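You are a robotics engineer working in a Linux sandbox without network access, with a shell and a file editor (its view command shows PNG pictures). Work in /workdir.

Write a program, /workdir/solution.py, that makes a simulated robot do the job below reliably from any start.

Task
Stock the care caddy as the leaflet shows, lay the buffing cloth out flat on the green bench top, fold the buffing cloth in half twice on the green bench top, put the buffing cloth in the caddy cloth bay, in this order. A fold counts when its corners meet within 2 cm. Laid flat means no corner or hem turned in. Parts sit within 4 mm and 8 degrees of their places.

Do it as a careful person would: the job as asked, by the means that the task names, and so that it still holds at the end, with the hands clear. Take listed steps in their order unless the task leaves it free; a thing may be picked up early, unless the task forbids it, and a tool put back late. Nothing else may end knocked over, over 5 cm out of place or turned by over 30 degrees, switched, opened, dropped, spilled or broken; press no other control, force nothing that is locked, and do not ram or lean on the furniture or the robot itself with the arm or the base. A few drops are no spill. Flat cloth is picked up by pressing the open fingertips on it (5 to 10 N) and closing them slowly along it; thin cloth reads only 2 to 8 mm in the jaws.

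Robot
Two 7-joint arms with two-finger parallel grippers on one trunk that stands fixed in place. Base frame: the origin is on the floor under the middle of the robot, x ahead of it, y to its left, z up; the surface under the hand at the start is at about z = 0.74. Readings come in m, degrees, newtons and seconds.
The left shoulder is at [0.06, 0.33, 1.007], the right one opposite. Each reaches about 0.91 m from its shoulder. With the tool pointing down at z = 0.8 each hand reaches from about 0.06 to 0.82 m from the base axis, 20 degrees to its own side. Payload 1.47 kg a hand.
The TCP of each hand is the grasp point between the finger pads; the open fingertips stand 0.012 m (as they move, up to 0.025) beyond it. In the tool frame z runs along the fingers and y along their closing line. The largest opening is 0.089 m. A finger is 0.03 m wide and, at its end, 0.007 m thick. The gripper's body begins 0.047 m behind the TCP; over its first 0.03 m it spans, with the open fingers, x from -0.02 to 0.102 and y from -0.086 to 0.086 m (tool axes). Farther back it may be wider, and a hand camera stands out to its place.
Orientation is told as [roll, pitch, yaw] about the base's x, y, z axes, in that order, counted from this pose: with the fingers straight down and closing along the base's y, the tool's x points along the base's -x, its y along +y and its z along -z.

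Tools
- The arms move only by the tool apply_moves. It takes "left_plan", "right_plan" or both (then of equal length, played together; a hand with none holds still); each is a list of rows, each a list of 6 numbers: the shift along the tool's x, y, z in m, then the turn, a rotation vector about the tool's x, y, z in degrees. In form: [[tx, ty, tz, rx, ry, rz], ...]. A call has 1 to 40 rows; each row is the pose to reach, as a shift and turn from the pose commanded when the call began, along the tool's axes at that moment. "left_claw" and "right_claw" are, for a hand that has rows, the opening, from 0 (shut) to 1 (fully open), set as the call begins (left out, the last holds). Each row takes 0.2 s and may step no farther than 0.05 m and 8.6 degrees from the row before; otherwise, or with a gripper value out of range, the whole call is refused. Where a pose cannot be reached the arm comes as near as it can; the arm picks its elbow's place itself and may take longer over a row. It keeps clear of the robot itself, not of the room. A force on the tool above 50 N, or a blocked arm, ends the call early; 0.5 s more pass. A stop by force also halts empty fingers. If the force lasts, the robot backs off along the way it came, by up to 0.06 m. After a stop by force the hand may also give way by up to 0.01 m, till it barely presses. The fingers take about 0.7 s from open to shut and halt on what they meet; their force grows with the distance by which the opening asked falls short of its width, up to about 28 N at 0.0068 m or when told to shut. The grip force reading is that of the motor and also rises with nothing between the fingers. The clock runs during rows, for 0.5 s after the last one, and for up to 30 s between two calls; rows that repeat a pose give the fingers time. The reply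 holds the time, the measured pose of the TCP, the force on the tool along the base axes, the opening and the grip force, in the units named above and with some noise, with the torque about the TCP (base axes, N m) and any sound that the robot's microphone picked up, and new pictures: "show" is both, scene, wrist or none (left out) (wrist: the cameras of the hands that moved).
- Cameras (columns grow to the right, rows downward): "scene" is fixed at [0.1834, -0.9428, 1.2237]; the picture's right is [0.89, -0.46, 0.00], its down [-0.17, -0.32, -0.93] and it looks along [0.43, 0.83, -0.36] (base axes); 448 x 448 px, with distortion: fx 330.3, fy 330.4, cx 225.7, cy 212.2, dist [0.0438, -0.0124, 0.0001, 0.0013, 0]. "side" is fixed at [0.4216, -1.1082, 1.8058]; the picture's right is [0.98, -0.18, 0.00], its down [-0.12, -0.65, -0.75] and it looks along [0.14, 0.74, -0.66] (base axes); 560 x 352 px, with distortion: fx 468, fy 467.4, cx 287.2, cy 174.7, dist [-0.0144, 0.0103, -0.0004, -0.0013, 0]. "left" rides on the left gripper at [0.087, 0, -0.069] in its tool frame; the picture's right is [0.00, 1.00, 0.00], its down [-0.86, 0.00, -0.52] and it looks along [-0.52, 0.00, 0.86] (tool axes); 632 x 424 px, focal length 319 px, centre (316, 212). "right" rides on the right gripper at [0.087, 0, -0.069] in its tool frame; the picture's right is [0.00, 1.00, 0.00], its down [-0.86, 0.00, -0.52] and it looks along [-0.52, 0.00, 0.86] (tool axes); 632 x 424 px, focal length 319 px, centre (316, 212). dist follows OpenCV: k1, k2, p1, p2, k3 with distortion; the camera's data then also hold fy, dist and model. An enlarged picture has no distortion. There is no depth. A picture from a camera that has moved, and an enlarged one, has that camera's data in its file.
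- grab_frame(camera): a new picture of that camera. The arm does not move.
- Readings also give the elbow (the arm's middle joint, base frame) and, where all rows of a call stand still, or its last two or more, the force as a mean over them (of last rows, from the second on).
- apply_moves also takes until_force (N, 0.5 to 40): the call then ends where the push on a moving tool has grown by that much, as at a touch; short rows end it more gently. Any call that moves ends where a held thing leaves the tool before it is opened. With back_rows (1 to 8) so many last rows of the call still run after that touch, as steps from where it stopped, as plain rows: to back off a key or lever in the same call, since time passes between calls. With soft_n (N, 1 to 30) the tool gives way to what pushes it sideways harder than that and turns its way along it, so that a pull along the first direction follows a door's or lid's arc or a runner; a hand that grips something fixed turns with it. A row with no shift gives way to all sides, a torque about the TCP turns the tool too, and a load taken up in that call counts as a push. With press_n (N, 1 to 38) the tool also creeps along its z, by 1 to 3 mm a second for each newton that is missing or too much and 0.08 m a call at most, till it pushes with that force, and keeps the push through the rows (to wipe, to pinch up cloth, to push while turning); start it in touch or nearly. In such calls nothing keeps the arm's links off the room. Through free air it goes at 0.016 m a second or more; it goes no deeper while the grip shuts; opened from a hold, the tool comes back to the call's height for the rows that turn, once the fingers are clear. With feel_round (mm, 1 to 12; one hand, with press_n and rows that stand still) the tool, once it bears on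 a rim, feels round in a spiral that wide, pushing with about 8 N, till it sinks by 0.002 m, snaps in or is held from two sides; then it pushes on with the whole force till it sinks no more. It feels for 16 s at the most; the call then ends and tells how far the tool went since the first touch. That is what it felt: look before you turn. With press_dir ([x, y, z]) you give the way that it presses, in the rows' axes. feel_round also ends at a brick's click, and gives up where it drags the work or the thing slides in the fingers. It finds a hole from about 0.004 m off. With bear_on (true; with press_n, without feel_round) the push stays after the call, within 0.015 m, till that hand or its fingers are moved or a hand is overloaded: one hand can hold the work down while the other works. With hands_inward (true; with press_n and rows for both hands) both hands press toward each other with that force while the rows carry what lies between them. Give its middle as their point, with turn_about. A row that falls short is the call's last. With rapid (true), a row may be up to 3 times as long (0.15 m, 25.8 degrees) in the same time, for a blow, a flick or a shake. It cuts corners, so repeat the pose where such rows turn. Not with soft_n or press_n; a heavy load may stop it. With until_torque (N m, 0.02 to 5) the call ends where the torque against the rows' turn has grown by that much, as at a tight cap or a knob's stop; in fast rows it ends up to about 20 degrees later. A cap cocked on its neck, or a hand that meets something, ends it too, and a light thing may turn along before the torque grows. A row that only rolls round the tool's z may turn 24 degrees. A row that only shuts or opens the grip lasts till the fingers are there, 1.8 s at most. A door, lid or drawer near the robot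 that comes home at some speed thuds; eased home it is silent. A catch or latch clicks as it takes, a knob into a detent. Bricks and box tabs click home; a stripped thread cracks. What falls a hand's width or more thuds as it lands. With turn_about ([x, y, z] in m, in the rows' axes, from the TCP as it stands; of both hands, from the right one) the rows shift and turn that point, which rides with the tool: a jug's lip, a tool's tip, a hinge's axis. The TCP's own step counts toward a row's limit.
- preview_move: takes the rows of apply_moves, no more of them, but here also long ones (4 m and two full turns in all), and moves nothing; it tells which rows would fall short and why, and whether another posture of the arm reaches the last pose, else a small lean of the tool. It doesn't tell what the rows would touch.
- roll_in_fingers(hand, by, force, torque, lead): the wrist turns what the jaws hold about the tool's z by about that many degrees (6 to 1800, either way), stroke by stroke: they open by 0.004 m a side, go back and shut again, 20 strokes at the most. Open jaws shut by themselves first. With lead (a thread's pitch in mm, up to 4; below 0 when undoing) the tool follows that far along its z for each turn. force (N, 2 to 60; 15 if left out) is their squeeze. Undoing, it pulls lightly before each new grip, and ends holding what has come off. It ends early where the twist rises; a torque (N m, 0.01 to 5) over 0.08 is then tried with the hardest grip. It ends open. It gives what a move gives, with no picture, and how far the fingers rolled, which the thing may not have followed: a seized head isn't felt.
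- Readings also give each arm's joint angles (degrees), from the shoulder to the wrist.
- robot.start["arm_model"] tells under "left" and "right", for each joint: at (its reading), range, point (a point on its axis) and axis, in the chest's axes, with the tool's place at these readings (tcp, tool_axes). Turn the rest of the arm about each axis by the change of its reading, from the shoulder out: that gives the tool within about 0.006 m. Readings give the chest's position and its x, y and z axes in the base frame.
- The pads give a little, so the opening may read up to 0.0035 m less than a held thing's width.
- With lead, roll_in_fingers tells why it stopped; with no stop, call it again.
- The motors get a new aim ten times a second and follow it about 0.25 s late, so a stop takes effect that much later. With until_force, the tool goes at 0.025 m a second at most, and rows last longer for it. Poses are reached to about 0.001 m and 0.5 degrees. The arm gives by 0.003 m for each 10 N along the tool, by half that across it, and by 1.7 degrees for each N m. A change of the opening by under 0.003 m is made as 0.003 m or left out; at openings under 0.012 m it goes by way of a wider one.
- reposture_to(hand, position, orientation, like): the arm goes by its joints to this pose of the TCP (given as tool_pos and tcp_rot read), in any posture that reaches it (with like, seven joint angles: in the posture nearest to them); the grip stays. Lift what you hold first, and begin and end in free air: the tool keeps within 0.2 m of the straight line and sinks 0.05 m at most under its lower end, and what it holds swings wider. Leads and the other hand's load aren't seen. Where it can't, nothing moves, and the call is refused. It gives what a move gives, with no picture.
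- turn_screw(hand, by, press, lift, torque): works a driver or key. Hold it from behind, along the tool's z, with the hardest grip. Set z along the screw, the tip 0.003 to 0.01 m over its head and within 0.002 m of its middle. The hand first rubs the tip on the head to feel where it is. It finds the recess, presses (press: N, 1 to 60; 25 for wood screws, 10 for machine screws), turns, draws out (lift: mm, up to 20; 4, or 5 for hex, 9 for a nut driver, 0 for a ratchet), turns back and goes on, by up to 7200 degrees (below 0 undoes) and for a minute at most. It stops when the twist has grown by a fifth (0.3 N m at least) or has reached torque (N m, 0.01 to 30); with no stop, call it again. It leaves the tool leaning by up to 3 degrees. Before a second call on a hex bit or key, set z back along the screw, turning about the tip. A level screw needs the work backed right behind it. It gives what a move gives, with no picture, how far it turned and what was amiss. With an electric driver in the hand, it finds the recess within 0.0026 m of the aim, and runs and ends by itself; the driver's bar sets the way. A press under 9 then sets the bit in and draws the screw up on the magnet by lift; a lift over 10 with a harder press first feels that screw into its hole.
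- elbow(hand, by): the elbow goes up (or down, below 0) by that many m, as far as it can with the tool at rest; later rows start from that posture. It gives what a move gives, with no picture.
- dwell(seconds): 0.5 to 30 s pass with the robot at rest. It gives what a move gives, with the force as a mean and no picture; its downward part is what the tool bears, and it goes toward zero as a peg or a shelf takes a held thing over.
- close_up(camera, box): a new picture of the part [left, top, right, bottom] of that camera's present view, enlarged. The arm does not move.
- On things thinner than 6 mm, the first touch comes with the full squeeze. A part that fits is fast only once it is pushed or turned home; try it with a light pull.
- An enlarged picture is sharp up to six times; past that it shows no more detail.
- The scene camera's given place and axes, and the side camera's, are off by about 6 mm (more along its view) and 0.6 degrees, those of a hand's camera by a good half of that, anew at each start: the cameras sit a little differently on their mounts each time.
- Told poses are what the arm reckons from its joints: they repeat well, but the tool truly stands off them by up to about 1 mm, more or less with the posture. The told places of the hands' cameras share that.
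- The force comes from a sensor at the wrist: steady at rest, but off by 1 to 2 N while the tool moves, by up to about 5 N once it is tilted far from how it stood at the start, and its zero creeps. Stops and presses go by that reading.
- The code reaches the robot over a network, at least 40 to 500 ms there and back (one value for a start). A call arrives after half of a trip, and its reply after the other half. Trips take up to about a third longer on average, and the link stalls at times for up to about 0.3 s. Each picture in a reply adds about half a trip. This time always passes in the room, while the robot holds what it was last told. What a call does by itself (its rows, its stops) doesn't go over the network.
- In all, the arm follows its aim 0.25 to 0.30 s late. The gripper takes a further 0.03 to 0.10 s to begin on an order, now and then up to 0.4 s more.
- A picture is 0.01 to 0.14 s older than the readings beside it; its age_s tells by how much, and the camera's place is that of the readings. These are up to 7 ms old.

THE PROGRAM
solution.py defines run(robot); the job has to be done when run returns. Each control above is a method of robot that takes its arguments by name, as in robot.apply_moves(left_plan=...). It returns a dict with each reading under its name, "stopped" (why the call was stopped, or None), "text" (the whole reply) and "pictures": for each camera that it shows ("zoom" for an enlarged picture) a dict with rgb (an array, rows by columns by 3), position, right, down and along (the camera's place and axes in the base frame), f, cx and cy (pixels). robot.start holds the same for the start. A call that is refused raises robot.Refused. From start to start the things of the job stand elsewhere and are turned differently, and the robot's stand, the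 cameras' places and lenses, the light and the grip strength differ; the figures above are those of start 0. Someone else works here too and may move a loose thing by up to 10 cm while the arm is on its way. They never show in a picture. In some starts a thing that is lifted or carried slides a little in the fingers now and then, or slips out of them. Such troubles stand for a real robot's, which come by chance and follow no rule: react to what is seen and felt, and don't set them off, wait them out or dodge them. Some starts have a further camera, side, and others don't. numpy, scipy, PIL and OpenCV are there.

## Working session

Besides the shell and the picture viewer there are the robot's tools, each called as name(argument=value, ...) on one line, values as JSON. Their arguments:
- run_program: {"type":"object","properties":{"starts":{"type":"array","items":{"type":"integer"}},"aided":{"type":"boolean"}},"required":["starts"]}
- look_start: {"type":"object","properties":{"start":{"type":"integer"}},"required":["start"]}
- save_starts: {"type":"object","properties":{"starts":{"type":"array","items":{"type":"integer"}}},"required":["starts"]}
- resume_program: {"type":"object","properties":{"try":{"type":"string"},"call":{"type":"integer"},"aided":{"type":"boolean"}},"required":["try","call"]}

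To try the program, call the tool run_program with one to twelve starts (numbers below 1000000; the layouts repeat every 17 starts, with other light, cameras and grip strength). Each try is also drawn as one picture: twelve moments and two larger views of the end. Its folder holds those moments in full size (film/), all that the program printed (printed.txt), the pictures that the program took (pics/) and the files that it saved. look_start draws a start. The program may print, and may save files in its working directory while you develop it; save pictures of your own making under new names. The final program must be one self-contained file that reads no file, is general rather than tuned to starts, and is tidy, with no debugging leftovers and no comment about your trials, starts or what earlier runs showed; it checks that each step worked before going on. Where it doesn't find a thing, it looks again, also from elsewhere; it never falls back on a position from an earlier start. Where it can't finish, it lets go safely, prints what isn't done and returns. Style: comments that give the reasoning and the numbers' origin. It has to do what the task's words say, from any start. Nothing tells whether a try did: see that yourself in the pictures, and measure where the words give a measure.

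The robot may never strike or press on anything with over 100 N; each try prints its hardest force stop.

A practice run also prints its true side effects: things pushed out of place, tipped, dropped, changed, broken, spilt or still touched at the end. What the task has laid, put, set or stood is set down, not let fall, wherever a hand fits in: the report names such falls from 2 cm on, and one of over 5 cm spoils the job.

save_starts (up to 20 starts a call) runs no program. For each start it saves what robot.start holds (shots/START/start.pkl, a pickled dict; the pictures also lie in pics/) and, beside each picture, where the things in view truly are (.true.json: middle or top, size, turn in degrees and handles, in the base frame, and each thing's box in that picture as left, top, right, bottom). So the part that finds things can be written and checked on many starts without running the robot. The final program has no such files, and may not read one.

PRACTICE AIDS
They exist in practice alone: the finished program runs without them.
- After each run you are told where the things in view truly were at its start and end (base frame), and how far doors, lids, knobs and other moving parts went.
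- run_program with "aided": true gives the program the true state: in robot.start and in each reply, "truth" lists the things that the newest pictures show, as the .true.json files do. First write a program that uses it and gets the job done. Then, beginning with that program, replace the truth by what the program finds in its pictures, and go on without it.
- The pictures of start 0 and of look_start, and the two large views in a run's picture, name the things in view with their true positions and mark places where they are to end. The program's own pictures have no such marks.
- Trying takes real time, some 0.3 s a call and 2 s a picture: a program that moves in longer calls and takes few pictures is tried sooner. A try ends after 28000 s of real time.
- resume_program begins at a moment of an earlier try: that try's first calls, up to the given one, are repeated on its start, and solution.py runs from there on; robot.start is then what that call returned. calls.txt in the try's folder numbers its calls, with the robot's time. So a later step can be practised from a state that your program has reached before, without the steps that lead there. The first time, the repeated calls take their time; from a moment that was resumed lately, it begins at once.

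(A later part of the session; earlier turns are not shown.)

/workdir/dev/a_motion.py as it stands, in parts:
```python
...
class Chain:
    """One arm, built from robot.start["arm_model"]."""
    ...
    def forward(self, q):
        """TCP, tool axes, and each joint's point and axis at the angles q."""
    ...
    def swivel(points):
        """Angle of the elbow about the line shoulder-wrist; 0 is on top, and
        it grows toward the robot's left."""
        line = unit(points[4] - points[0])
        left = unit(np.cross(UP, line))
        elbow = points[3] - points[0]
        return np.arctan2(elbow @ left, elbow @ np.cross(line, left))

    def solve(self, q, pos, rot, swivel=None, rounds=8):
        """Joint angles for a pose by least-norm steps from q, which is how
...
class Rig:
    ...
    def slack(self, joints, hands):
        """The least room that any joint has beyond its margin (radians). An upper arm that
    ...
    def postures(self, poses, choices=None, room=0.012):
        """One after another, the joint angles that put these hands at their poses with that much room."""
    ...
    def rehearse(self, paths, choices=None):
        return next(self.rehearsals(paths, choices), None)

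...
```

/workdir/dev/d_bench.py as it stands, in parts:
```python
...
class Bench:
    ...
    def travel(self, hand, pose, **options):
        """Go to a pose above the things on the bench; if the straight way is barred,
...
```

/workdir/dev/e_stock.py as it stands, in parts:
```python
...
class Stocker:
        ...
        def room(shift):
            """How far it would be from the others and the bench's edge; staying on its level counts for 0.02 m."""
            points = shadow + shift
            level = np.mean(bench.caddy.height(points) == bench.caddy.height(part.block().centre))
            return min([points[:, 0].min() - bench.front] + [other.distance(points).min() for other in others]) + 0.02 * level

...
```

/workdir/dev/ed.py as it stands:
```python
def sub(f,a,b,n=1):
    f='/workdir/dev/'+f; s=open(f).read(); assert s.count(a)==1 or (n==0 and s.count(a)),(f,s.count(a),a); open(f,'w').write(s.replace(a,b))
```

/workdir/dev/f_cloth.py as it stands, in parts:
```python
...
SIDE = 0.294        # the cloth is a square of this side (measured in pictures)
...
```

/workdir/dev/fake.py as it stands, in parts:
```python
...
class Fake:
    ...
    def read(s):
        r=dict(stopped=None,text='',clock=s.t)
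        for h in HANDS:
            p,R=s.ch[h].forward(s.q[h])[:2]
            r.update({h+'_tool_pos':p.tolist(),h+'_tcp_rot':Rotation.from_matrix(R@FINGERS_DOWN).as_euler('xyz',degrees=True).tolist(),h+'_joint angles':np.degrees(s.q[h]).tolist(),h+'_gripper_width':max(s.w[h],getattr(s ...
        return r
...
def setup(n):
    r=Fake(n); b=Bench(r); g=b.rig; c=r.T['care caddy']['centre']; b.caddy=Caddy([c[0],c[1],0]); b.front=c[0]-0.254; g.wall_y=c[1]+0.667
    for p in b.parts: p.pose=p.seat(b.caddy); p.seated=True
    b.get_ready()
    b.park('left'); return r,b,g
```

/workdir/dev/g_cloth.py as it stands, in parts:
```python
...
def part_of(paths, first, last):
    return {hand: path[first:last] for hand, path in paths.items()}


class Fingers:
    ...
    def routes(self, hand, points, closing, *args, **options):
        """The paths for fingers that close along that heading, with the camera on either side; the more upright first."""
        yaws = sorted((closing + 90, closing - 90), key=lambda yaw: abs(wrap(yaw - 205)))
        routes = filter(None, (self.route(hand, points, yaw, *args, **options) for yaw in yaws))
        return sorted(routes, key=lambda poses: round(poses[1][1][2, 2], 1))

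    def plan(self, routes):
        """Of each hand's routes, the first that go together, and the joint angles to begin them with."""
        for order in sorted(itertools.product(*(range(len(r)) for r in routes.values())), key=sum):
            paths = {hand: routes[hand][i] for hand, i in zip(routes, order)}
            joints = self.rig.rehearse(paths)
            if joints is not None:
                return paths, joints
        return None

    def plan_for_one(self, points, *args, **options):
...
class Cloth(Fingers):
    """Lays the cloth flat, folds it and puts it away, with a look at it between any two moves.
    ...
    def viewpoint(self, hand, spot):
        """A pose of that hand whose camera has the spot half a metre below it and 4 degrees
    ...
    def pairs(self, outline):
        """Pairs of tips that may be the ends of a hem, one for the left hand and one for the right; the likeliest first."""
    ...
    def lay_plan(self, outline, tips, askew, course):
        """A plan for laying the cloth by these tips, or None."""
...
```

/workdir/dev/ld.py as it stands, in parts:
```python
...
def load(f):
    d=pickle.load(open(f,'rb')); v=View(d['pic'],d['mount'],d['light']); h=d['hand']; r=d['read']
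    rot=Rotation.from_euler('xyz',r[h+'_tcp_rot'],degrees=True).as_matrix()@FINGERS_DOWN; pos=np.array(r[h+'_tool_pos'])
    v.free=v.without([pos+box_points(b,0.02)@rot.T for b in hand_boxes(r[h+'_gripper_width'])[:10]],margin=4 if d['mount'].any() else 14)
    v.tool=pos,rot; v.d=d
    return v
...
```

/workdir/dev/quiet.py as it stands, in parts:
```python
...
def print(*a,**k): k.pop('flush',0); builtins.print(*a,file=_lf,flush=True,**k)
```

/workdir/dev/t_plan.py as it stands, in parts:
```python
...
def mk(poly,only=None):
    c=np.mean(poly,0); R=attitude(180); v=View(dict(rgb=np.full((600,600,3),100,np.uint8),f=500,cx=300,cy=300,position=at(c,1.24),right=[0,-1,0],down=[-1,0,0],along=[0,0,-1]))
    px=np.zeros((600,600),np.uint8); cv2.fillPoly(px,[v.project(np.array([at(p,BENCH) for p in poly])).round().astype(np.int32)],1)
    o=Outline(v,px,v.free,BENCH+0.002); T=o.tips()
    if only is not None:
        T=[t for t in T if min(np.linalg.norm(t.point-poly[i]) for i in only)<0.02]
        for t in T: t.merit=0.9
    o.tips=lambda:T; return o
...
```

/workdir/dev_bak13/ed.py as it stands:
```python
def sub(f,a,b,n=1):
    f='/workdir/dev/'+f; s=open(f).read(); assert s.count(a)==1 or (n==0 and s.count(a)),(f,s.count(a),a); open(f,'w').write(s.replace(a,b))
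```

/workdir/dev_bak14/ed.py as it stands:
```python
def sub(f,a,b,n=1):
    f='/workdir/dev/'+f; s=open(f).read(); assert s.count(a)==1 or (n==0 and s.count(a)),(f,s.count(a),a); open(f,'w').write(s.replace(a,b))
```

View /workdir/v/a.png

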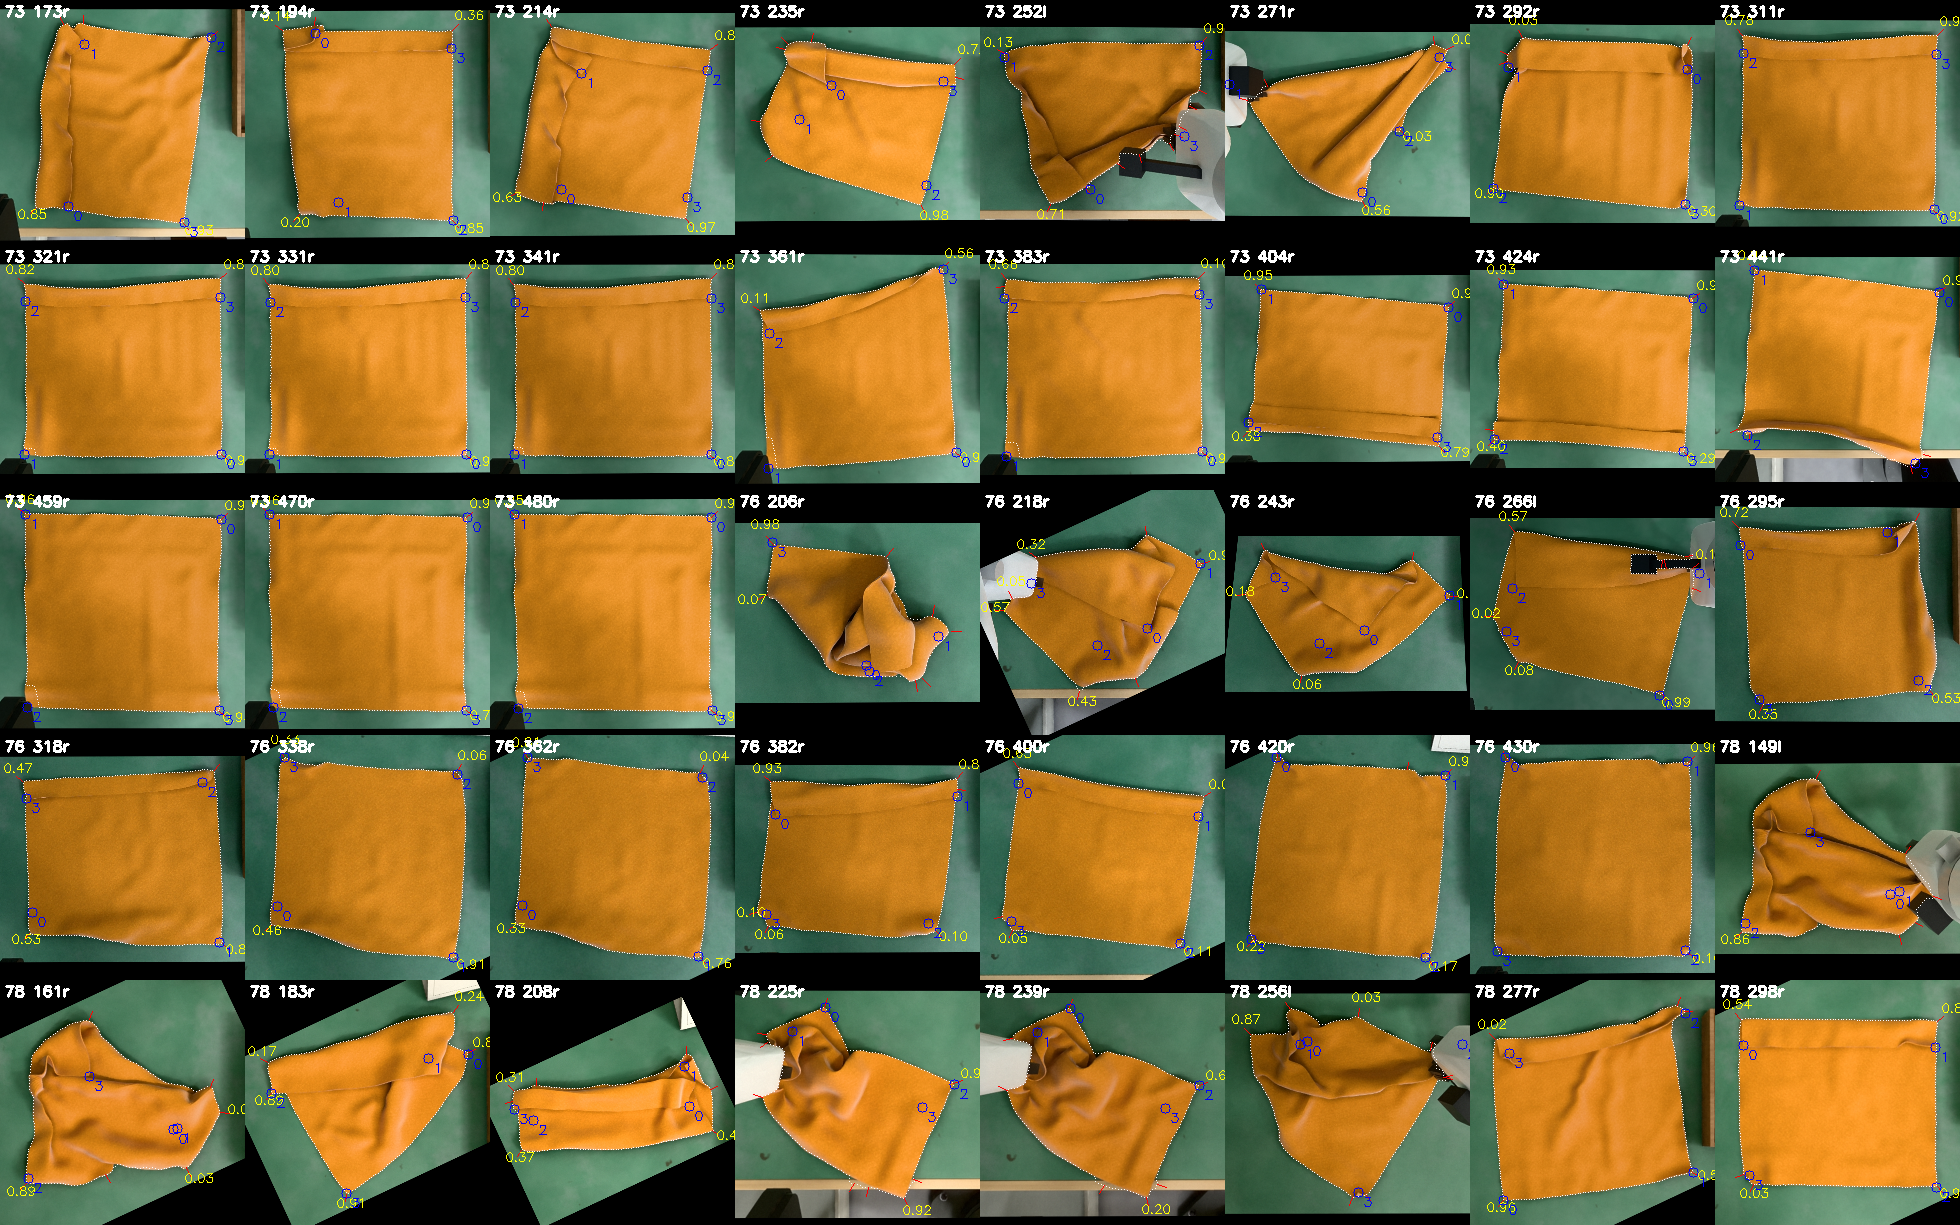

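```bash
cd /workdir && W=l python3 dev/t_plan.py 0 2 5 7 8 12 15 1 11 10 2>&1 | cut -c1-250; grep -n "def clearance" -A22 dev/d_bench.py; grep -n "class Caddy" -A62 dev/c_find.py | head -120
```

```text
start 0 0.278 0.014 [ 0.762 -0.12   0.247]
  near view r [ 0.06 -0.08]  chose [0, 1, 333]   r:yaw270 ln0 sw-0 l:yaw270 ln0 sw-29 span0.27   l:yaw270 ln0 sw-27 r:yaw270 ln0 sw3 -> True cpu1.8 sim33 rep2
  far view r [ 0.06 -0.08]  chose [0, -1, 230]   r:yaw270 ln0 sw5 l:yaw270 ln0 sw-38 span0.27   l:yaw270 ln0 sw-24 r:yaw270 ln0 sw2 -> True cpu1.7 sim36 rep1
start 2 0.328 0.014 [ 0.795 -0.02  -0.157]
  near view r [ 0.06 -0.05]  chose [0, 1, 333]   r:yaw270 ln0 sw0 l:yaw270 ln0 sw-35 span0.27   l:yaw270 ln0 sw-37 r:yaw270 ln0 sw2 -> True cpu1.8 sim33 rep2
  far view r [0.06 0.03]  chose [0, -1, 230]   r:yaw270 ln0 sw3 l:yaw270 ln0 sw-46 span0.27   l:yaw270 ln0 sw-34 r:yaw270 ln0 sw1 -> True cpu2.2 sim39 rep3
start 5 0.278 0.064 [ 0.737  0.028 -0.015]
  near view r [ 0.06 -0.05]  chose [0, 1, 333]   r:yaw270 ln0 sw0 l:yaw270 ln0 sw-60 span0.27   l:yaw270 ln0 sw-49 r:yaw270 ln0 sw3 -> True cpu2.1 sim31 rep1
  far view r [ 0.06 -0.08]  chose [0, -1, 230]   r:yaw270 ln0 sw4 l:yaw270 ln0 sw-46 span0.27   l:yaw270 ln0 sw-38 r:yaw270 ln0 sw1 -> True cpu1.9 sim34 rep0
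start 7 0.278 0.114 [ 0.745 -0.06  -0.007]
  near view r [-0.02 -0.09]  chose [0, 1, 333]   r:yaw270 ln0 sw0 l:yaw270 ln0 sw-29 span0.27   l:yaw270 ln0 sw-29 r:yaw270 ln0 sw2 -> True cpu1.8 sim33 rep2
  far view r [ 0.06 -0.05]  chose [0, -1, 230]   r:yaw270 ln0 sw3 l:yaw270 ln0 sw-38 span0.27   l:yaw270 ln0 sw-21 r:yaw270 ln0 sw1 -> True cpu2.2 sim35 rep1
start 8 0.328 0.064 [ 0.713 -0.112 -0.037]
  near view r [-0.02 -0.09]  chose [0, 1, 220]   r:yaw270 ln0 sw-0 l:yaw270 ln0 sw-47 span0.27   l:yaw270 ln0 sw-43 r:yaw270 ln0 sw2 -> True cpu4.0 sim29 rep1
  far view r [ 0.06 -0.08]  chose [0, -1, 230]   r:yaw270 ln0 sw3 l:yaw270 ln0 sw-39 span0.27   l:yaw270 ln0 sw-26 r:yaw270 ln0 sw-1 -> True cpu2.4 sim38 rep2
start 12 0.278 0.214 [0.72  0.064 0.314]
  near view r [-0.02 -0.17]  chose [0, 1, 200]   r:yaw270 ln0 sw-0 l:yaw270 ln0 sw-31 span0.27   l:yaw270 ln0 sw-36 r:yaw270 ln10 sw1 -> True cpu5.2 sim31 rep2
  far view r [ 0.06 -0.13]  chose [0, -1, 230]   r:yaw270 ln20 sw-7 l:yaw270 ln0 sw-38 span0.27   l:yaw270 ln0 sw-27 r:yaw270 ln0 sw-1 -> True cpu3.8 sim39 rep3
start 15 0.228 0.064 [0.654 0.028 0.105]
  near view r [ 0.06 -0.05]  chose [0, 1, 220]   r:yaw270 ln0 sw-0 l:yaw270 ln0 sw-28 span0.27   l:yaw270 ln0 sw-44 r:yaw270 ln0 sw3 -> True cpu3.5 sim34 rep3
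  far view r [ 0.06 -0.08]  chose [0, -1, 230]   r:yaw270 ln0 sw4 l:yaw270 ln0 sw-33 span0.27   l:yaw270 ln0 sw-20 r:yaw270 ln0 sw1 -> True cpu1.7 sim36 rep1
start 1 0.378 0.014 [ 0.827 -0.004  0.382]
  near view r [-0.02 -0.01]  chose [0, 1, 333]   r:yaw270 ln0 sw0 l:yaw270 ln0 sw-22 span0.27   l:yaw270 ln0 sw-40 r:yaw270 ln0 sw2 -> True cpu2.0 sim37 rep4
  far view r [-0.02 -0.01]  chose [0, -1, 230]   r:yaw270 ln0 sw5 l:yaw270 ln0 sw-54 span0.27   l:yaw270 ln0 sw-46 r:yaw270 ln0 sw2 -> True cpu2.4 sim35 rep1
start 11 0.378 0.114 [0.837 0.076 0.247]
  near view r [-0.02 -0.09]  chose [0, 1, 333]   r:yaw270 ln0 sw-0 l:yaw270 ln0 sw-23 span0.27   l:yaw270 ln0 sw-41 r:yaw270 ln10 sw1 -> True cpu2.6 sim37 rep4
  far view r [-0.03 -0.08]  chose [0, -1, 230]   r:yaw270 ln20 sw-9 l:yaw270 ln0 sw-54 span0.27   l:yaw270 ln0 sw-46 r:yaw270 ln0 sw-1 -> True cpu3.6 sim40 rep3
start 10 0.428 0.014 [ 0.885 -0.14   0.232]
  near view r [-0.02 -0.01]  chose [0, 1, 333]   r:yaw270 ln0 sw-0 l:yaw270 ln0 sw-30 span0.27   l:yaw270 ln0 sw-39 r:yaw270 ln10 sw1 -> True cpu1.9 sim35 rep3
  far view r [-0.02 -0.01]  chose [0, -1, 230]   r:yaw270 ln20 sw-5 l:yaw270 ln0 sw-30 span0.27   l:yaw270 ln0 sw-19 r:yaw270 ln0 sw3 -> True cpu3.7 sim43 rep5
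236:    def clearance(self, points, poses, but=None):
237-        """The least distance of these points, taken to each of the poses, from the
238-        other things. The caddy and the bench count 0.01 m more: nothing there tips over."""
239-        points = np.vstack([pos + points @ rot.T for pos, rot in poses])
240-        blocks = self.rig.obstacles + [p.block() for p in self.parts if p is not but and p.pose is not None]
241-        firm = min(self.caddy.distance(points).min(), points[:, 2].min() - BENCH)
242-        return min([block.distance(points).min() for block in blocks] + [firm + 0.01 * (firm > 0.001)])
243-
244-    def free_spots(self, part):
245-        """A few places on the green top, near the part, that are well clear of everything else."""
246-        points = level_grid((self.front + 0.05, self.caddy.pose[1] - 0.2),
247-                            (self.caddy.pose[0] + 0.05, self.caddy.pose[1] + 0.35), 0.02, BENCH).reshape(-1, 3)
248-        blocks = self.rig.obstacles + [p.block() for p in self.parts if p is not part and p.pose is not None]
249-        room = np.min([block.distance(points) for block in blocks + [self.caddy]], 0)
250-        merit = np.minimum(room, 0.07) - 0.1 * np.linalg.norm(points - part.pose[0], axis=1)
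251-        spots = []
252-        for point in points[np.argsort(-merit)]:
253-            if len(spots) < 4 and all(np.linalg.norm(point - spot) > 0.05 for spot in spots):
254-                spots.append(point)
255-        return spots
256-
257-    def recheck_caddy(self, view):
258-        """Fit the caddy's pose afresh to a close picture. False, with the caddy
92:class Caddy:
93-    """The caddy. Its own x runs from its lettered front to its back, its y
94-    from the pockets to the cloth bay; the pose is x, y and yaw of its middle."""
95-
96-    HALF, TOP = (0.100, 0.166), BENCH + 0.034
97-    BAY, BAY_HALF, BAY_FLOOR = (0.0, 0.066), 0.094, BENCH + 0.006
98-    ROUND = {"polish": (0.066, -0.128, 0.020), "oil": (0.066, -0.060, 0.016),      # x, y, radius
99-             "paste": (0.000, -0.128, 0.025), "strings": (0.004, -0.060, 0.012),
100-             "brush": (-0.060, -0.058, 0.010)}
101-    SLOT = (-0.066, -0.126, 0.011, 0.026)                                          # x, y, half sides
102-
103-    def __init__(self, pose):
104-        self.pose = np.array(pose, float)
105-
106-    def point(self, xy, z):
107-        return at(self.pose[:2], z) + self.axes() @ at(xy, 0)
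108-
109-    def axes(self):
110-        return turn(UP, self.pose[2])
111-
112-    def corners(self):
113-        return np.array([self.point((x * self.HALF[0], y * self.HALF[1]), z)
114-                         for x in (1, -1) for y in (1, -1) for z in (BENCH, self.TOP)])
115-
116-    def height(self, points):
117-        """The level of what lies under these points: the bench, the caddy's top or its bay."""
118-        local = ((points - self.point((0, 0), 0)) @ self.axes())[..., :2]
119-        return np.where((np.abs(local - self.BAY) < self.BAY_HALF).all(-1), self.BAY_FLOOR,
120-                        np.where((np.abs(local) < self.HALF).all(-1), self.TOP, BENCH))
121-
122-    def distance(self, points):
123-        """From the caddy, whose bay is hollow."""
124-        solid = Block(self.point((0, 0), BENCH), self.axes(), (*self.HALF, self.TOP - BENCH))
125-        local = ((points - self.point(self.BAY, 0)) @ self.axes())
126-        hollow = np.minimum(self.BAY_HALF - np.abs(local[..., :2]).max(-1), local[..., 2] - self.BAY_FLOOR)
127-        return np.maximum(solid.distance(points), hollow)
128-
129-    @classmethod
130-    def rectangle(cls, x, y, a, b, spacing):
131-        sides = []
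132-        for s in (1, -1):
133-            sides.append(line_outline((x + s * a, y - b, cls.TOP), (x + s * a, y + b, cls.TOP),
134-                                      (s, 0, 0), int(2 * b / spacing)))
135-            sides.append(line_outline((x - a, y + s * b, cls.TOP), (x + a, y + s * b, cls.TOP),
136-                                      (0, s, 0), int(2 * a / spacing)))
137-        return joined(sides)
138-
139-    @classmethod
140-    def rims(cls, filled=()):
141-        """Outlines of the empty pockets and of the bay's side toward them."""
142-        rims = [circle_outline((x, y, cls.TOP), r, 36)
143-                for name, (x, y, r) in cls.ROUND.items() if name not in filled]
144-        if "eraser" not in filled:
145-            rims.append(cls.rectangle(*cls.SLOT, 0.0035))
146-        y = cls.BAY[1] - cls.BAY_HALF
147-        return joined(rims + [line_outline((-0.09, y, cls.TOP), (0.09, y, cls.TOP), (0, -1, 0), 24)])
148-
149-    @classmethod
150-    def find(cls, views, near=None):
151-        """A wooden oblong with something else round it, and dark pockets at one end."""
152-        outline, outward = cls.rectangle(0, 0, *cls.HALF, 0.03)
153-        inner, outer = outline[:, 0] - 0.006 * outward, outline[:, 0] + 0.008 * outward
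154-        rims, away = cls.rims()
```

```bash
cd /workdir && cat dev/t_why.py dev/t_why2.py; python3 - <<'E'
import pickle,numpy as np
s=pickle.load(open('/workdir/shots/0/start.pkl','rb'))
for h in ('left','right'): print(s['arm_model'][h]['range'], np.round(s['arm_model'][h]['point'],3).tolist(), s['arm_model'][h]['tcp'])
E
```

```text
src=open('/workdir/dev/t_plan.py').read().split('for n in map')[0]
exec(src)
n=int(sys.argv[1]); what=sys.argv[2]
r,b,g=setup(n); c=Cloth(b)
_routes=c.routes; _plan=c.plan; _reach=c.reach
def reach(hand,point,yaw,partner=None):
    p=_reach(hand,point,yaw,partner)
    if p is None: print('     no reach',hand,point,round(yaw),partner)
    return p
def plan(routes):
    p=_plan(routes); print('  plan',{h:len(x) for h,x in routes.items()},p is not None)
    if p is None and all(routes.values()):
        paths={h:x[0] for h,x in routes.items()}
        for J in itertools.islice(g.postures({h:x[0] for h,x in paths.items()}),2):
            rows=g.rows({h:x[0] for h,x in paths.items()},{h:x[1:] for h,x in paths.items()},0.06,15.)
            for ps in zip(*rows.values()):
                J2=dict(J,**{h:g.chain[h].solve(J[h],*p) for h,p in zip(rows,ps)}); bad=any(q is None for q in J2.values())
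                if bad or g.slack(J2,rows)<-0.0 or g.room(J2,rows)<0.008:
                    print('     WHY',[(p[0]*1000).round() for p in ps],[np.degrees(q).round() for q in J.values()],None if bad else (round(g.slack(J2,rows),2),round(g.room(J2,rows),3))); break
                J=J2
            break
        else: print('     no start posture',[x[0][0] for x in paths.values()])
    return p
c.reach=reach; c.plan=plan
h=at(r.T['buffing cloth']['centre'],BENCH); m=c.middle; S=SIDE/2
H=[h+(0.03,0.12,0),h+(-0.06,0.02,0),h+(-0.02,-0.1,0),h+(0.06,-0.02,0)]
C=[m+(-S,S,0),m+(-S,-S,0),m+(S,-S,0),m+(S,S,0)]
print(h,m,g.wall_y,b.leaflet)
b.travel('right',c.viewpoint(c.spot))
o=mk(H) if what=='heap' else mk(C,dict(near=(0,1),far=(2,3),left=(0,3),right=(1,2))[what])
print(c.lay_out(o))
src=open('/workdir/dev/t_plan.py').read().split('for n in map')[0]
exec(src)
n=int(sys.argv[1])
r,b,g=setup(n); c=Cloth(b)
m=c.middle; S=SIDE/2
C=[m+(-S,S,0),m+(-S,-S,0),m+(S,-S,0),m+(S,S,0)]
_prep=g.prepare
def prep(paths):
    x=_prep(paths)
    if len(paths)==2:
        J=g.joints(); print('prep',x,round(g.room(J,paths),4))
        rows=g.rows({h:g.pose(h) for h in paths},paths,0.05,12.)
        for ps in zip(*rows.values()):
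            J=dict(J,**{h:g.chain[h].solve(J[h],*p) for h,p in zip(rows,ps)})
            print('   ',[(p[0]*1000).round() for p in ps],[round(np.degrees(Chain.swivel(g.chain[h].forward(J[h])[2]))) for h in J],round(g.slack(J,rows),2),round(g.room(J,rows),4))
    return x
g.prepare=prep
b.travel('right',c.viewpoint(c.spot))
print(c.lay_out(mk(C,(2,3))))
[[-175.0, 175.0], [-116.0, 118.0], [-175.0, 175.0], [-3.0, 181.0], [-175.0, 175.0], [-95.0, 178.0], [-175.0, 175.0]] [[0.06, 0.33, 0.0], [0.06, 0.33, 0.0], [-0.01, 0.386, 0.279], [0.036, 0.367, 0.294], [0.356, 0.22, 0.293], [0.356, 0.22, 0.293], [0.424, 0.188, 0.195]] [0.4234, 0.1879, 0.0456]
[[-175.0, 175.0], [-116.0, 118.0], [-175.0, 175.0], [-3.0, 181.0], [-175.0, 175.0], [-95.0, 178.0], [-175.0, 175.0]] [[0.06, -0.33, 0.0], [0.06, -0.33, 0.0], [-0.005, -0.462, 0.254], [0.033, -0.435, 0.277], [0.3, -0.214, 0.332], [0.3, -0.214, 0.332], [0.356, -0.162, 0.235]] [0.3565, -0.1624, 0.0852]
```

```bash
cd /workdir && cat > dev/t_why3.py <<'E'
src=open('/workdir/dev/t_plan.py').read().split('for n in map')[0]
exec(src)
def explain(g,paths):
    any_=False
    for J in g.postures({h:x[0] for h,x in paths.items()}):
        any_=True; J0=J
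        rows=g.rows({h:x[0] for h,x in paths.items()},{h:x[1:] for h,x in paths.items()},0.06,15.)
        for ps in zip(*rows.values()):
            J2=dict(J,**{h:g.chain[h].solve(J[h],*p) for h,p in zip(rows,ps)}); bad=any(q is None for q in J2.values())
            if bad or g.slack(J2,rows)<-0.0 or g.room(J2,rows)<0.008:
                print('     WHY sw0',[round(np.degrees(Chain.swivel(g.chain[h].forward(J0[h])[2]))) for h in rows],[(p[0]*1000).round() for p in ps],*([] if bad else [np.degrees(J2[h]).round() for h in rows]),None if bad else ([round(g.slack(J2,[h]),2) for h in rows],round(g.room(J2,rows),3))); break
            J=J2
        else: print('     ok')
    if not any_: print('     no start posture',[x[0][0] for x in paths.values()])
if __name__=='__main__':
  for n in map(int,sys.argv[1:]):
    r,b,g=setup(n); c=Cloth(b); print('start',n,c.front,c.right,g.wall_y)
    _plan=c.plan; _reach=c.reach
    def reach(hand,point,*a):
        p=_reach(hand,point,*a)
        if p is None: print('     no reach',hand,point,a)
        return p
    def plan(routes):
        p=_plan(routes); print('  plan',{h:len(x) for h,x in routes.items()},p is not None)
        if p is None and all(routes.values()):
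            paths={h:x[0] for h,x in routes.items()}; print('   leans',[[round(np.degrees(np.arccos(-p[1][2,2]))) for p in x] for x in paths.values()]); explain(g,paths)
        return p
    c.reach=reach; c.plan=plan; m=c.middle; S=SIDE/2
    C=[m+(-S,S,0),m+(-S,-S,0),m+(S,-S,0),m+(S,S,0)]; o=mk(C,(0,1)); b.travel('right',c.viewpoint('right',c.spot))
    a,bb=c.pairs(o)[0]
    c.lay_plan(o,(a,bb),0,(max(c.front-0.05,0.195),c.near+0.25))
E
python3 dev/t_why3.py 8 12 15 2>&1 | cut -c1-230
```

```text
start 8 0.32799999999999996 0.06400000000000002 0.515
     no reach right [0.361 0.079 1.017] (np.float64(-270.0), 0.01, None, 0)
  plan {'right': 1, 'left': 2} False
   leans [[0, 0, 0, 0, 0, 0, 0, 0, 10], [0, 0, 0, 0, 10, 0, 0, 0, 0]]
     WHY sw0 [0, -30] [array([396.,  81., 765.]), array([396., 341., 765.])] [ 51.  29.   0. 114.  -0.  37. -39.] [ 80.   8. -78. 156.  19.  24.  75.] ([np.float64(0.6), np.float64(-0.13)], np.float64(0.062))
     WHY sw0 [0, -45] [array([682.,  83., 776.]), array([686., 339., 774.])] [ 35.  65.  -3.  51.   3.  54. -58.] [ 34.  56. -49.  84.  46.  61.  65.] ([np.float64(0.56), np.float64(0.72)], np.float64(0.003))
     WHY sw0 [-25, -30] [array([396.,  81., 765.]), array([396., 341., 765.])] [  7.  40.  47. 112. -41.  46. -12.] [ 80.   8. -78. 156.  19.  24.  75.] ([np.float64(0.44), np.float64(-0.13)], np.float64(0.062))
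     WHY sw0 [0, -60] [array([682.,  83., 776.]), array([686., 339., 774.])] [ 35.  65.  -3.  51.   3.  54. -58.] [ 41.  65. -63.  83.  60.  69.  59.] ([np.float64(0.56), np.float64(0.71)], np.float64(0.003))
     WHY sw0 [-25, -45] [array([ 361.,   79., 1042.]), array([ 361.,  339., 1042.])] [ -9.  14.  71.  98. -14.  78. -26.] [ 118.   51. -140.  134.   30.   90.   56.] ([np.float64(-0.01), np.float64(0.4)], np.float64(0.064))
     WHY sw0 [-50, -30] [array([396.,  81., 765.]), array([396., 341., 765.])] [ -6.  57.  67. 110. -62.  60.  -1.] [ 80.   8. -78. 156.  19.  24.  75.] ([np.float64(0.73), np.float64(-0.13)], np.float64(0.062))
     WHY sw0 [0, -15] [array([396.,  81., 825.]), array([396., 341., 825.])] [ 51.  22.   0. 113.  -0.  45. -39.] [ 139.   14. -140.  155.   15.   37.   77.] ([np.float64(0.6), np.float64(-0.02)], np.float64(0.062))
     WHY sw0 [-25, -60] [array([ 361.,   79., 1042.]), array([ 361.,  339., 1042.])] [ -9.  14.  71.  98. -14.  78. -26.] [ 108.   58. -137.  133.   36.   96.   48.] ([np.float64(-0.01), np.float64(0.46)], np.float64(0.059))
     WHY sw0 [-50, -45] [array([682.,  83., 776.]), array([686., 339., 774.])] [ 12.  76.  56.  48. -60.  67. -38.] [ 34.  56. -49.  84.  46.  61.  65.] ([np.float64(0.5), np.float64(0.72)], np.float64(0.003))
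     WHY sw0 [20, -30] [array([396.,  81., 765.]), array([396., 341., 765.])] [ 89.  37. -42. 113.  36.  44. -63.] [ 80.   8. -78. 156.  19.  24.  75.] ([np.float64(0.39), np.float64(-0.13)], np.float64(0.062))
     WHY sw0 [0, -75] [array([682.,  83., 776.]), array([686., 339., 774.])] [ 35.  65.  -3.  51.   3.  54. -58.] [ 45.  76. -77.  82.  74.  79.  55.] ([np.float64(0.56), np.float64(0.52)], np.float64(0.003))
     WHY sw0 [-25, -15] [array([396.,  81., 825.]), array([396., 341., 825.])] [  3.  34.  53. 111. -35.  52. -16.] [ 139.   14. -140.  155.   15.   37.   77.] ([np.float64(0.33), np.float64(-0.02)], np.float64(0.062))
     WHY sw0 [-50, -60] [array([682.,  83., 776.]), array([686., 339., 774.])] [ 12.  76.  56.  48. -60.  67. -38.] [ 41.  65. -63.  83.  60.  69.  59.] ([np.float64(0.5), np.float64(0.71)], np.float64(0.003))
     WHY sw0 [20, -45] [array([370.,  79., 989.]), array([370., 340., 989.])] [106.  14. -59. 104.  12.  69. -46.] [ 118.   51. -135.  141.   34.   82.   55.] ([np.float64(-0.03), np.float64(0.49)], np.float64(0.063))
     WHY sw0 [-25, -75] [array([ 361.,   79., 1042.]), array([ 361.,  339., 1042.])] [ -9.  14.  71.  98. -14.  78. -26.] [  98.   67. -135.  132.   42.  103.   41.] ([np.float64(-0.01), np.float64(0.49)], np.float64(0.042))
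     WHY sw0 [-50, -15] [array([396.,  81., 825.]), array([396., 341., 825.])] [-10.  53.  74. 109. -57.  66.  -3.] [ 139.   14. -140.  155.   15.   37.   77.] ([np.float64(0.65), np.float64(-0.02)], np.float64(0.062))
     WHY sw0 [20, -60] [array([370.,  79., 989.]), array([370., 340., 989.])] [106.  14. -59. 104.  12.  69. -46.] [ 108.   59. -131.  139.   41.   89.   48.] ([np.float64(-0.03), np.float64(0.55)], np.float64(0.059))
     WHY sw0 [-50, -75] [array([682.,  83., 776.]), array([686., 339., 774.])] [ 12.  76.  56.  48. -60.  67. -38.] [ 45.  76. -77.  82.  74.  79.  55.] ([np.float64(0.5), np.float64(0.52)], np.float64(0.003))
     WHY sw0 [20, -15] [array([396.,  81., 825.]), array([396., 341., 825.])] [ 93.  31. -47. 112.  29.  50. -59.] [ 139.   14. -140.  155.   15.   37.   77.] ([np.float64(0.28), np.float64(-0.02)], np.float64(0.062))
     WHY sw0 [20, -75] [array([396.,  81., 825.]), array([396., 341., 825.])] [ 93.  31. -47. 112.  29.  50. -59.] [  95.   73. -100.  148.   72.   81.   37.] ([np.float64(0.28), np.float64(0.4)], np.float64(-0.001))
start 12 0.278 0.21400000000000002 0.665
     no reach right [0.346 0.231 0.86 ] (np.float64(-270.00043098046626), 0.045, None, 0)
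     no reach left [0.346 0.492 0.86 ] (np.float64(89.99996599370076), 0.045, None, 0)
  plan {'right': 1, 'left': 1} False
   leans [[0, 0, 0, 0, 0, 0, 10, 10, 30], [0, 0, 0, 0, 10, 0, 0, 0, 0]]
     WHY sw0 [0, -30] [array([346., 231., 765.]), array([346., 492., 765.])] [ 63.  45.  -0.  86.   0.  49. -27.] [ 61.   7. -87. 158.  17.  23.  48.] ([np.float64(0.6), np.float64(-0.15)], np.float64(0.06))
     WHY sw0 [0, -45] [array([ 311.,  228., 1042.]), array([ 311.,  490., 1042.])] [ 65.  29.   1.  65.  -0.  86. -24.] [  90.   51. -142.  135.   29.   89.   26.] ([np.float64(0.59), np.float64(0.37)], np.float64(0.002))
     WHY sw0 [-25, -30] [array([346., 231., 765.]), array([346., 492., 765.])] [ 38.  51.  34.  85. -32.  54.  -9.] [ 61.   7. -87. 158.  17.  23.  48.] ([np.float64(0.63), np.float64(-0.15)], np.float64(0.06))
     WHY sw0 [-25, -45] [array([ 311.,  228., 1042.]), array([ 311.,  490., 1042.])] [ 40.  35.  42.  64. -22.  88. -13.] [  90.   51. -142.  135.   29.   89.   26.] ([np.float64(0.34), np.float64(0.37)], np.float64(0.002))
     WHY sw0 [-50, -30] [array([346., 231., 765.]), array([346., 492., 765.])] [ 24.  64.  59.  82. -57.  66.   2.] [ 61.   7. -87. 158.  17.  23.  48.] ([np.float64(0.73), np.float64(-0.15)], np.float64(0.06))
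     WHY sw0 [0, -15] [array([346., 231., 765.]), array([346., 492., 765.])] [ 63.  45.  -0.  86.   0.  49. -27.] [ 108.    0. -137.  158.    0.   22.   60.] ([np.float64(0.6), np.float64(-0.08)], np.float64(0.061))
     WHY sw0 [-50, -45] [array([ 311.,  228., 1042.]), array([ 311.,  490., 1042.])] [ 29.  46.  70.  63. -43.  96.  -4.] [  90.   51. -142.  135.   29.   89.   26.] ([np.float64(0.54), np.float64(0.37)], np.float64(0.002))
     WHY sw0 [20, -30] [array([346., 231., 765.]), array([346., 492., 765.])] [ 84.  49. -28.  85.  26.  53. -42.] [ 61.   7. -87. 158.  17.  23.  48.] ([np.float64(0.59), np.float64(-0.15)], np.float64(0.06))
     WHY sw0 [-25, -15] [array([346., 231., 765.]), array([346., 492., 765.])] [ 38.  51.  34.  85. -32.  54.  -9.] [ 108.    0. -137.  158.    0.   22.   60.] ([np.float64(0.63), np.float64(-0.08)], np.float64(0.061))
     WHY sw0 [-50, -15] [array([346., 231., 765.]), array([346., 492., 765.])] [ 24.  64.  59.  82. -57.  66.   2.] [ 108.    0. -137.  158.    0.   22.   60.] ([np.float64(0.73), np.float64(-0.08)], np.float64(0.061))
     WHY sw0 [20, -15] [array([346., 231., 765.]), array([346., 492., 765.])] [ 84.  49. -28.  85.  26.  53. -42.] [ 108.    0. -137.  158.    0.   22.   60.] ([np.float64(0.59), np.float64(-0.08)], np.float64(0.061))
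start 15 0.22799999999999998 0.06400000000000002 0.515
     no reach right [0.325 0.081 0.86 ] (np.float64(-270.000441849925), 0.045, None, 0)
  plan {'right': 1, 'left': 2} False
   leans [[0, 0, 0, 0, 0, 0, 0, 0, 10], [0, 0, 0, 10, 30, 20, 0, 0, 0]]
     WHY sw0 [0, -30] [array([441.,  79., 846.]), array([444., 339., 847.])] [ 50.  25.  -4. 105.   2.  50. -44.] [ 117.    3. -119.  139.    4.   48.   86.] ([np.float64(0.53), np.float64(-0.21)], np.float64(0.063))
     WHY sw0 [0, -45] [array([612.,  83., 776.]), array([615., 339., 774.])] [ 40.  49.  -4.  80.   5.  41. -56.] [ 39.  43. -46. 106.  40.  49.  63.] ([np.float64(0.59), np.float64(0.48)], np.float64(0.002))
     WHY sw0 [-25, -30] [array([299.,  79., 989.]), array([301., 339., 990.])] [-28.  12.  93. 113. -13.  68. -20.] [ 137.   50. -150.  146.   20.   86.   64.] ([np.float64(-0.04), np.float64(0.23)], np.float64(0.063))
     WHY sw0 [0, -60] [array([612.,  83., 776.]), array([615., 339., 774.])] [ 40.  49.  -4.  80.   5.  41. -56.] [ 49.  52. -59. 104.  53.  57.  56.] ([np.float64(0.59), np.float64(0.64)], np.float64(0.002))
     WHY sw0 [-25, -45] [array([299.,  79., 989.]), array([301., 339., 990.])] [-28.  12.  93. 113. -13.  68. -20.] [ 126.   55. -143.  145.   26.   90.   56.] ([np.float64(-0.04), np.float64(0.35)], np.float64(0.063))
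     WHY sw0 [-50, -30] [array([441.,  79., 846.]), array([444., 339., 847.])] [ -8.  51.  71. 101. -53.  68. -11.] [ 117.    3. -119.  139.    4.   48.   86.] ([np.float64(0.63), np.float64(-0.21)], np.float64(0.063))
     WHY sw0 [0, -15] [array([ 290.,   79., 1042.]), array([ 294.,  339., 1043.])] [ 59.  -2.   1. 107.   0.  75. -29.] [ 154.   42. -164.  137.    9.   94.   75.] ([np.float64(0.57), np.float64(-0.01)], np.float64(0.063))
     WHY sw0 [-25, -60] [array([299.,  79., 989.]), array([301., 339., 990.])] [-28.  12.  93. 113. -13.  68. -20.] [ 117.   61. -139.  145.   31.   95.   49.] ([np.float64(-0.04), np.float64(0.43)], np.float64(0.055))
     WHY sw0 [-50, -45] [array([612.,  83., 776.]), array([615., 339., 774.])] [  1.  67.  59.  76. -63.  60. -24.] [ 39.  43. -46. 106.  40.  49.  63.] ([np.float64(0.68), np.float64(0.48)], np.float64(0.002))
     WHY sw0 [20, -30] [array([307.,  80., 937.]), array([309., 340., 937.])] [131.  12. -75. 118.  14.  60. -41.] [ 139.   50. -147.  155.   25.   75.   63.] ([np.float64(-0.05), np.float64(0.28)], np.float64(0.063))
     WHY sw0 [0, -75] [array([ 195.,   79., 1042.]), array([ 207.,  338., 1045.])] [ 64. -10.   7. 115.   1.  75. -19.] [ 106.   64. -138.  135.   15.  120.   37.] ([np.float64(0.48), np.float64(0.44)], np.float64(-0.006))
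     WHY sw0 [-25, -15] [array([299.,  79., 989.]), array([301., 339., 990.])] [-28.  12.  93. 113. -13.  68. -20.] [ 155.   44. -162.  147.   11.   83.   75.] ([np.float64(-0.04), np.float64(0.01)], np.float64(0.063))
     WHY sw0 [-50, -60] [array([612.,  83., 776.]), array([615., 339., 774.])] [  1.  67.  59.  76. -63.  60. -24.] [ 49.  52. -59. 104.  53.  57.  56.] ([np.float64(0.68), np.float64(0.64)], np.float64(0.002))
     WHY sw0 [20, -45] [array([307.,  80., 937.]), array([309., 340., 937.])] [131.  12. -75. 118.  14.  60. -41.] [ 128.   56. -139.  154.   32.   80.   55.] ([np.float64(-0.05), np.float64(0.29)], np.float64(0.063))
     WHY sw0 [-25, -75] [array([299.,  79., 989.]), array([301., 339., 990.])] [-28.  12.  93. 113. -13.  68. -20.] [ 106.   70. -135.  143.   37.  102.   40.] ([np.float64(-0.04), np.float64(0.48)], np.float64(0.03))
     WHY sw0 [-50, -15] [array([ 290.,   79., 1042.]), array([ 294.,  339., 1043.])] [-20.  38. 104. 105. -37.  87.  -1.] [ 154.   42. -164.  137.    9.   94.   75.] ([np.float64(0.41), np.float64(-0.01)], np.float64(0.063))
     WHY sw0 [20, -60] [array([307.,  80., 937.]), array([309., 340., 937.])] [131.  12. -75. 118.  14.  60. -41.] [ 119.   64. -134.  153.   39.   86.   48.] ([np.float64(-0.05), np.float64(0.31)], np.float64(0.058))
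     WHY sw0 [-50, -75] [array([ 195.,   79., 1042.]), array([ 207.,  338., 1045.])] [-22.  36. 114. 113. -33.  85.  10.] [ 106.   64. -138.  135.   15.  120.   37.] ([np.float64(0.37), np.float64(0.44)], np.float64(-0.006))
     WHY sw0 [20, -15] [array([307.,  80., 937.]), array([309., 340., 937.])] [131.  12. -75. 118.  14.  60. -41.] [ 156.   44. -161.  156.   14.   70.   75.] ([np.float64(-0.05), np.float64(0.04)], np.float64(0.063))
     WHY sw0 [20, -75] [array([325.,  81., 765.]), array([325., 341., 765.])] [106.  35. -50. 122.  41.  42. -61.] [107.  72. -92. 163.  83.  74.  34.] ([np.float64(0.34), np.float64(0.14)], np.float64(-0.015))
```

```bash
cd /workdir && python3 - <<'E'
exec(open('/workdir/dev/ed.py').read())
f='g_cloth.py'
sub(f,'''    def plan(self, routes):
        """Of each hand's routes, the first that go together, and the joint angles to begin them with."""
        for order in sorted(itertools.product(*(range(len(r)) for r in routes.values())), key=sum):
            paths = {hand: routes[hand][i] for hand, i in zip(routes, order)}
            joints = self.rig.rehearse(paths)
            if joints is not None:
                return paths, joints
        return None
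''','''    def plan(self, routes, pauses=()):
        """Of each hand's routes, the first that go together, and the joint angles to
        begin them with. At the poses that `pauses` numbers, the elbows may be swung."""
        for order in sorted(itertools.product(*(range(len(r)) for r in routes.values())), key=sum):
            paths = {hand: routes[hand][i] for hand, i in zip(routes, order)}
            first, *others = (part_of(paths, a, b) for a, b in zip((0, *pauses), [i + 1 for i in pauses] + [None]))
            joints = self.rig.rehearse(first)
            if joints is not None and all(map(self.rig.rehearse, others)):
                return paths, joints
        return None
''')
E
cat > dev/t_why4.py <<'E'
__name__='x'
exec(open('/workdir/dev/t_why3.py').read())
PA=eval(os.environ.get('PA','(3,)'))
for n in map(int,sys.argv[1:]):
    r,b,g=setup(n); c=Cloth(b); print('start',n,c.front,c.right,g.wall_y)
    _plan=c.plan
    def plan(routes):
        t=time.time(); p=_plan(routes,PA); print('  plan',{h:len(x) for h,x in routes.items()},p is not None,round(time.time()-t,1))
        if p is None and all(routes.values()) and os.environ.get('E'):
            paths={h:x[0] for h,x in routes.items()}
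            for a,bb in zip((0,*PA),[i+1 for i in PA]+[None]):
                if g.rehearse(part_of(paths,a,bb)) is None: print(a,bb); explain(g,part_of(paths,a,bb))
        return p
    c.plan=plan; m=c.middle; S=SIDE/2
    C=[m+(-S,S,0),m+(-S,-S,0),m+(S,-S,0),m+(S,S,0)]; o=mk(C,(0,1)); b.travel('right',c.viewpoint('right',c.spot))
    a,bb=c.pairs(o)[0]
    c.lay_plan(o,(a,bb),0,(max(c.front-0.05,0.195),c.near+0.25))
E
python3 dev/t_why4.py 8 12 15 2>&1 | cut -c1-230;  PA="(3,6)" python3 dev/t_why4.py 8 12 15 2>&1 | cut -c1-230
```

```text
start 8 0.32799999999999996 0.06400000000000002 0.515
  plan {'right': 1, 'left': 2} False 0.8
start 12 0.278 0.21400000000000002 0.665
  plan {'right': 1, 'left': 1} False 0.2
start 15 0.22799999999999998 0.06400000000000002 0.515
  plan {'right': 1, 'left': 2} False 0.8
start 8 0.32799999999999996 0.06400000000000002 0.515
  plan {'right': 1, 'left': 2} False 0.8
start 12 0.278 0.21400000000000002 0.665
  plan {'right': 1, 'left': 1} False 0.2
start 15 0.22799999999999998 0.06400000000000002 0.515
  plan {'right': 1, 'left': 2} False 0.9
```

```bash
cd /workdir && E=1 PA="(3,6)" python3 dev/t_why4.py 8 12 15 2>&1 | sed 's/np.float64//g; s/array//g' | cut -c1-200 | grep -v "sw0 \[\(-25\|-50\|20\),"
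```

```text
start 8 0.32799999999999996 0.06400000000000002 0.515
  plan {'right': 1, 'left': 2} False 0.8
6 None
     WHY sw0 [0, -30] [([682.,  83., 776.]), ([686., 339., 774.])] [ 34.  65.  -0.  51.   0.  54. -56.] [ 31.  54. -44.  85.  42.  59.  66.] ([(0.56), (0.68)], (0.003))
     WHY sw0 [0, -45] [([682.,  83., 776.]), ([686., 339., 774.])] [ 34.  65.  -0.  51.   0.  54. -56.] [ 38.  62. -58.  84.  55.  66.  61.] ([(0.56), (0.77)], (0.003))
     WHY sw0 [0, -60] [([682.,  83., 776.]), ([686., 339., 774.])] [ 34.  65.  -0.  51.   0.  54. -56.] [ 43.  70. -69.  83.  67.  73.  57.] ([(0.56), (0.62)], (0.003))
     WHY sw0 [0, -15] [([682.,  83., 776.]), ([686., 339., 774.])] [ 34.  65.  -0.  51.   0.  54. -56.] [ 19.  47. -26.  86.  24.  52.  75.] ([(0.56), (0.56)], (0.003))
     WHY sw0 [0, -75] [([682.,  83., 776.]), ([686., 339., 774.])] [ 34.  65.  -0.  51.   0.  54. -56.] [ 45.  79. -80.  82.  78.  82.  55.] ([(0.56), (0.46)], (0.003))
start 12 0.278 0.21400000000000002 0.665
  plan {'right': 1, 'left': 1} False 0.2
0 4
     WHY sw0 [0, -30] [([346., 231., 765.]), ([346., 492., 765.])] [ 63.  45.  -0.  86.   0.  49. -27.] [ 61.   7. -87. 158.  17.  23.  48.] ([(0.6), (-0.15)], (0.06))
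     WHY sw0 [0, -45] [([ 311.,  228., 1042.]), ([ 311.,  490., 1042.])] [ 65.  29.   1.  65.  -0.  86. -24.] [  90.   51. -142.  135.   29.   89.   26.] ([(0.59), (0.37)], (0.002))
     WHY sw0 [0, -15] [([346., 231., 765.]), ([346., 492., 765.])] [ 63.  45.  -0.  86.   0.  49. -27.] [ 108.    0. -137.  158.    0.   22.   60.] ([(0.6), (-0.08)], (0.061))
3 7
     WHY sw0 [0, -30] [([417., 231., 871.]), ([418., 490., 870.])] [ 59.  39.  -2.  79.   0.  57. -32.] [ 100.   11. -124.  141.   13.   46.   56.] ([(0.56), (-0.06)], (0.063))
start 15 0.22799999999999998 0.06400000000000002 0.515
  plan {'right': 1, 'left': 2} False 0.8
6 None
     WHY sw0 [0, -30] [([612.,  83., 776.]), ([615., 339., 774.])] [ 37.  49.  -0.  80.   0.  41. -53.] [ 44.  47. -53. 105.  46.  53.  60.] ([(0.59), (0.55)], (0.002))
     WHY sw0 [0, -45] [([612.,  83., 776.]), ([615., 339., 774.])] [ 37.  49.  -0.  80.   0.  41. -53.] [ 51.  56. -64. 104.  58.  61.  54.] ([(0.59), (0.72)], (0.002))
     WHY sw0 [0, -60] [([612.,  83., 776.]), ([615., 339., 774.])] [ 37.  49.  -0.  80.   0.  41. -53.] [ 56.  66. -74. 103.  69.  70.  50.] ([(0.59), (0.69)], (0.002))
     WHY sw0 [0, -15] [([612.,  83., 776.]), ([615., 339., 774.])] [ 37.  49.  -0.  80.   0.  41. -53.] [ 31.  38. -36. 107.  30.  45.  69.] ([(0.59), (0.39)], (0.002))
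     WHY sw0 [0, -75] [([612.,  83., 776.]), ([615., 339., 774.])] [ 37.  49.  -0.  80.   0.  41. -53.] [ 58.  77. -83. 102.  79.  80.  47.] ([(0.59), (0.5)], (0.002))
```

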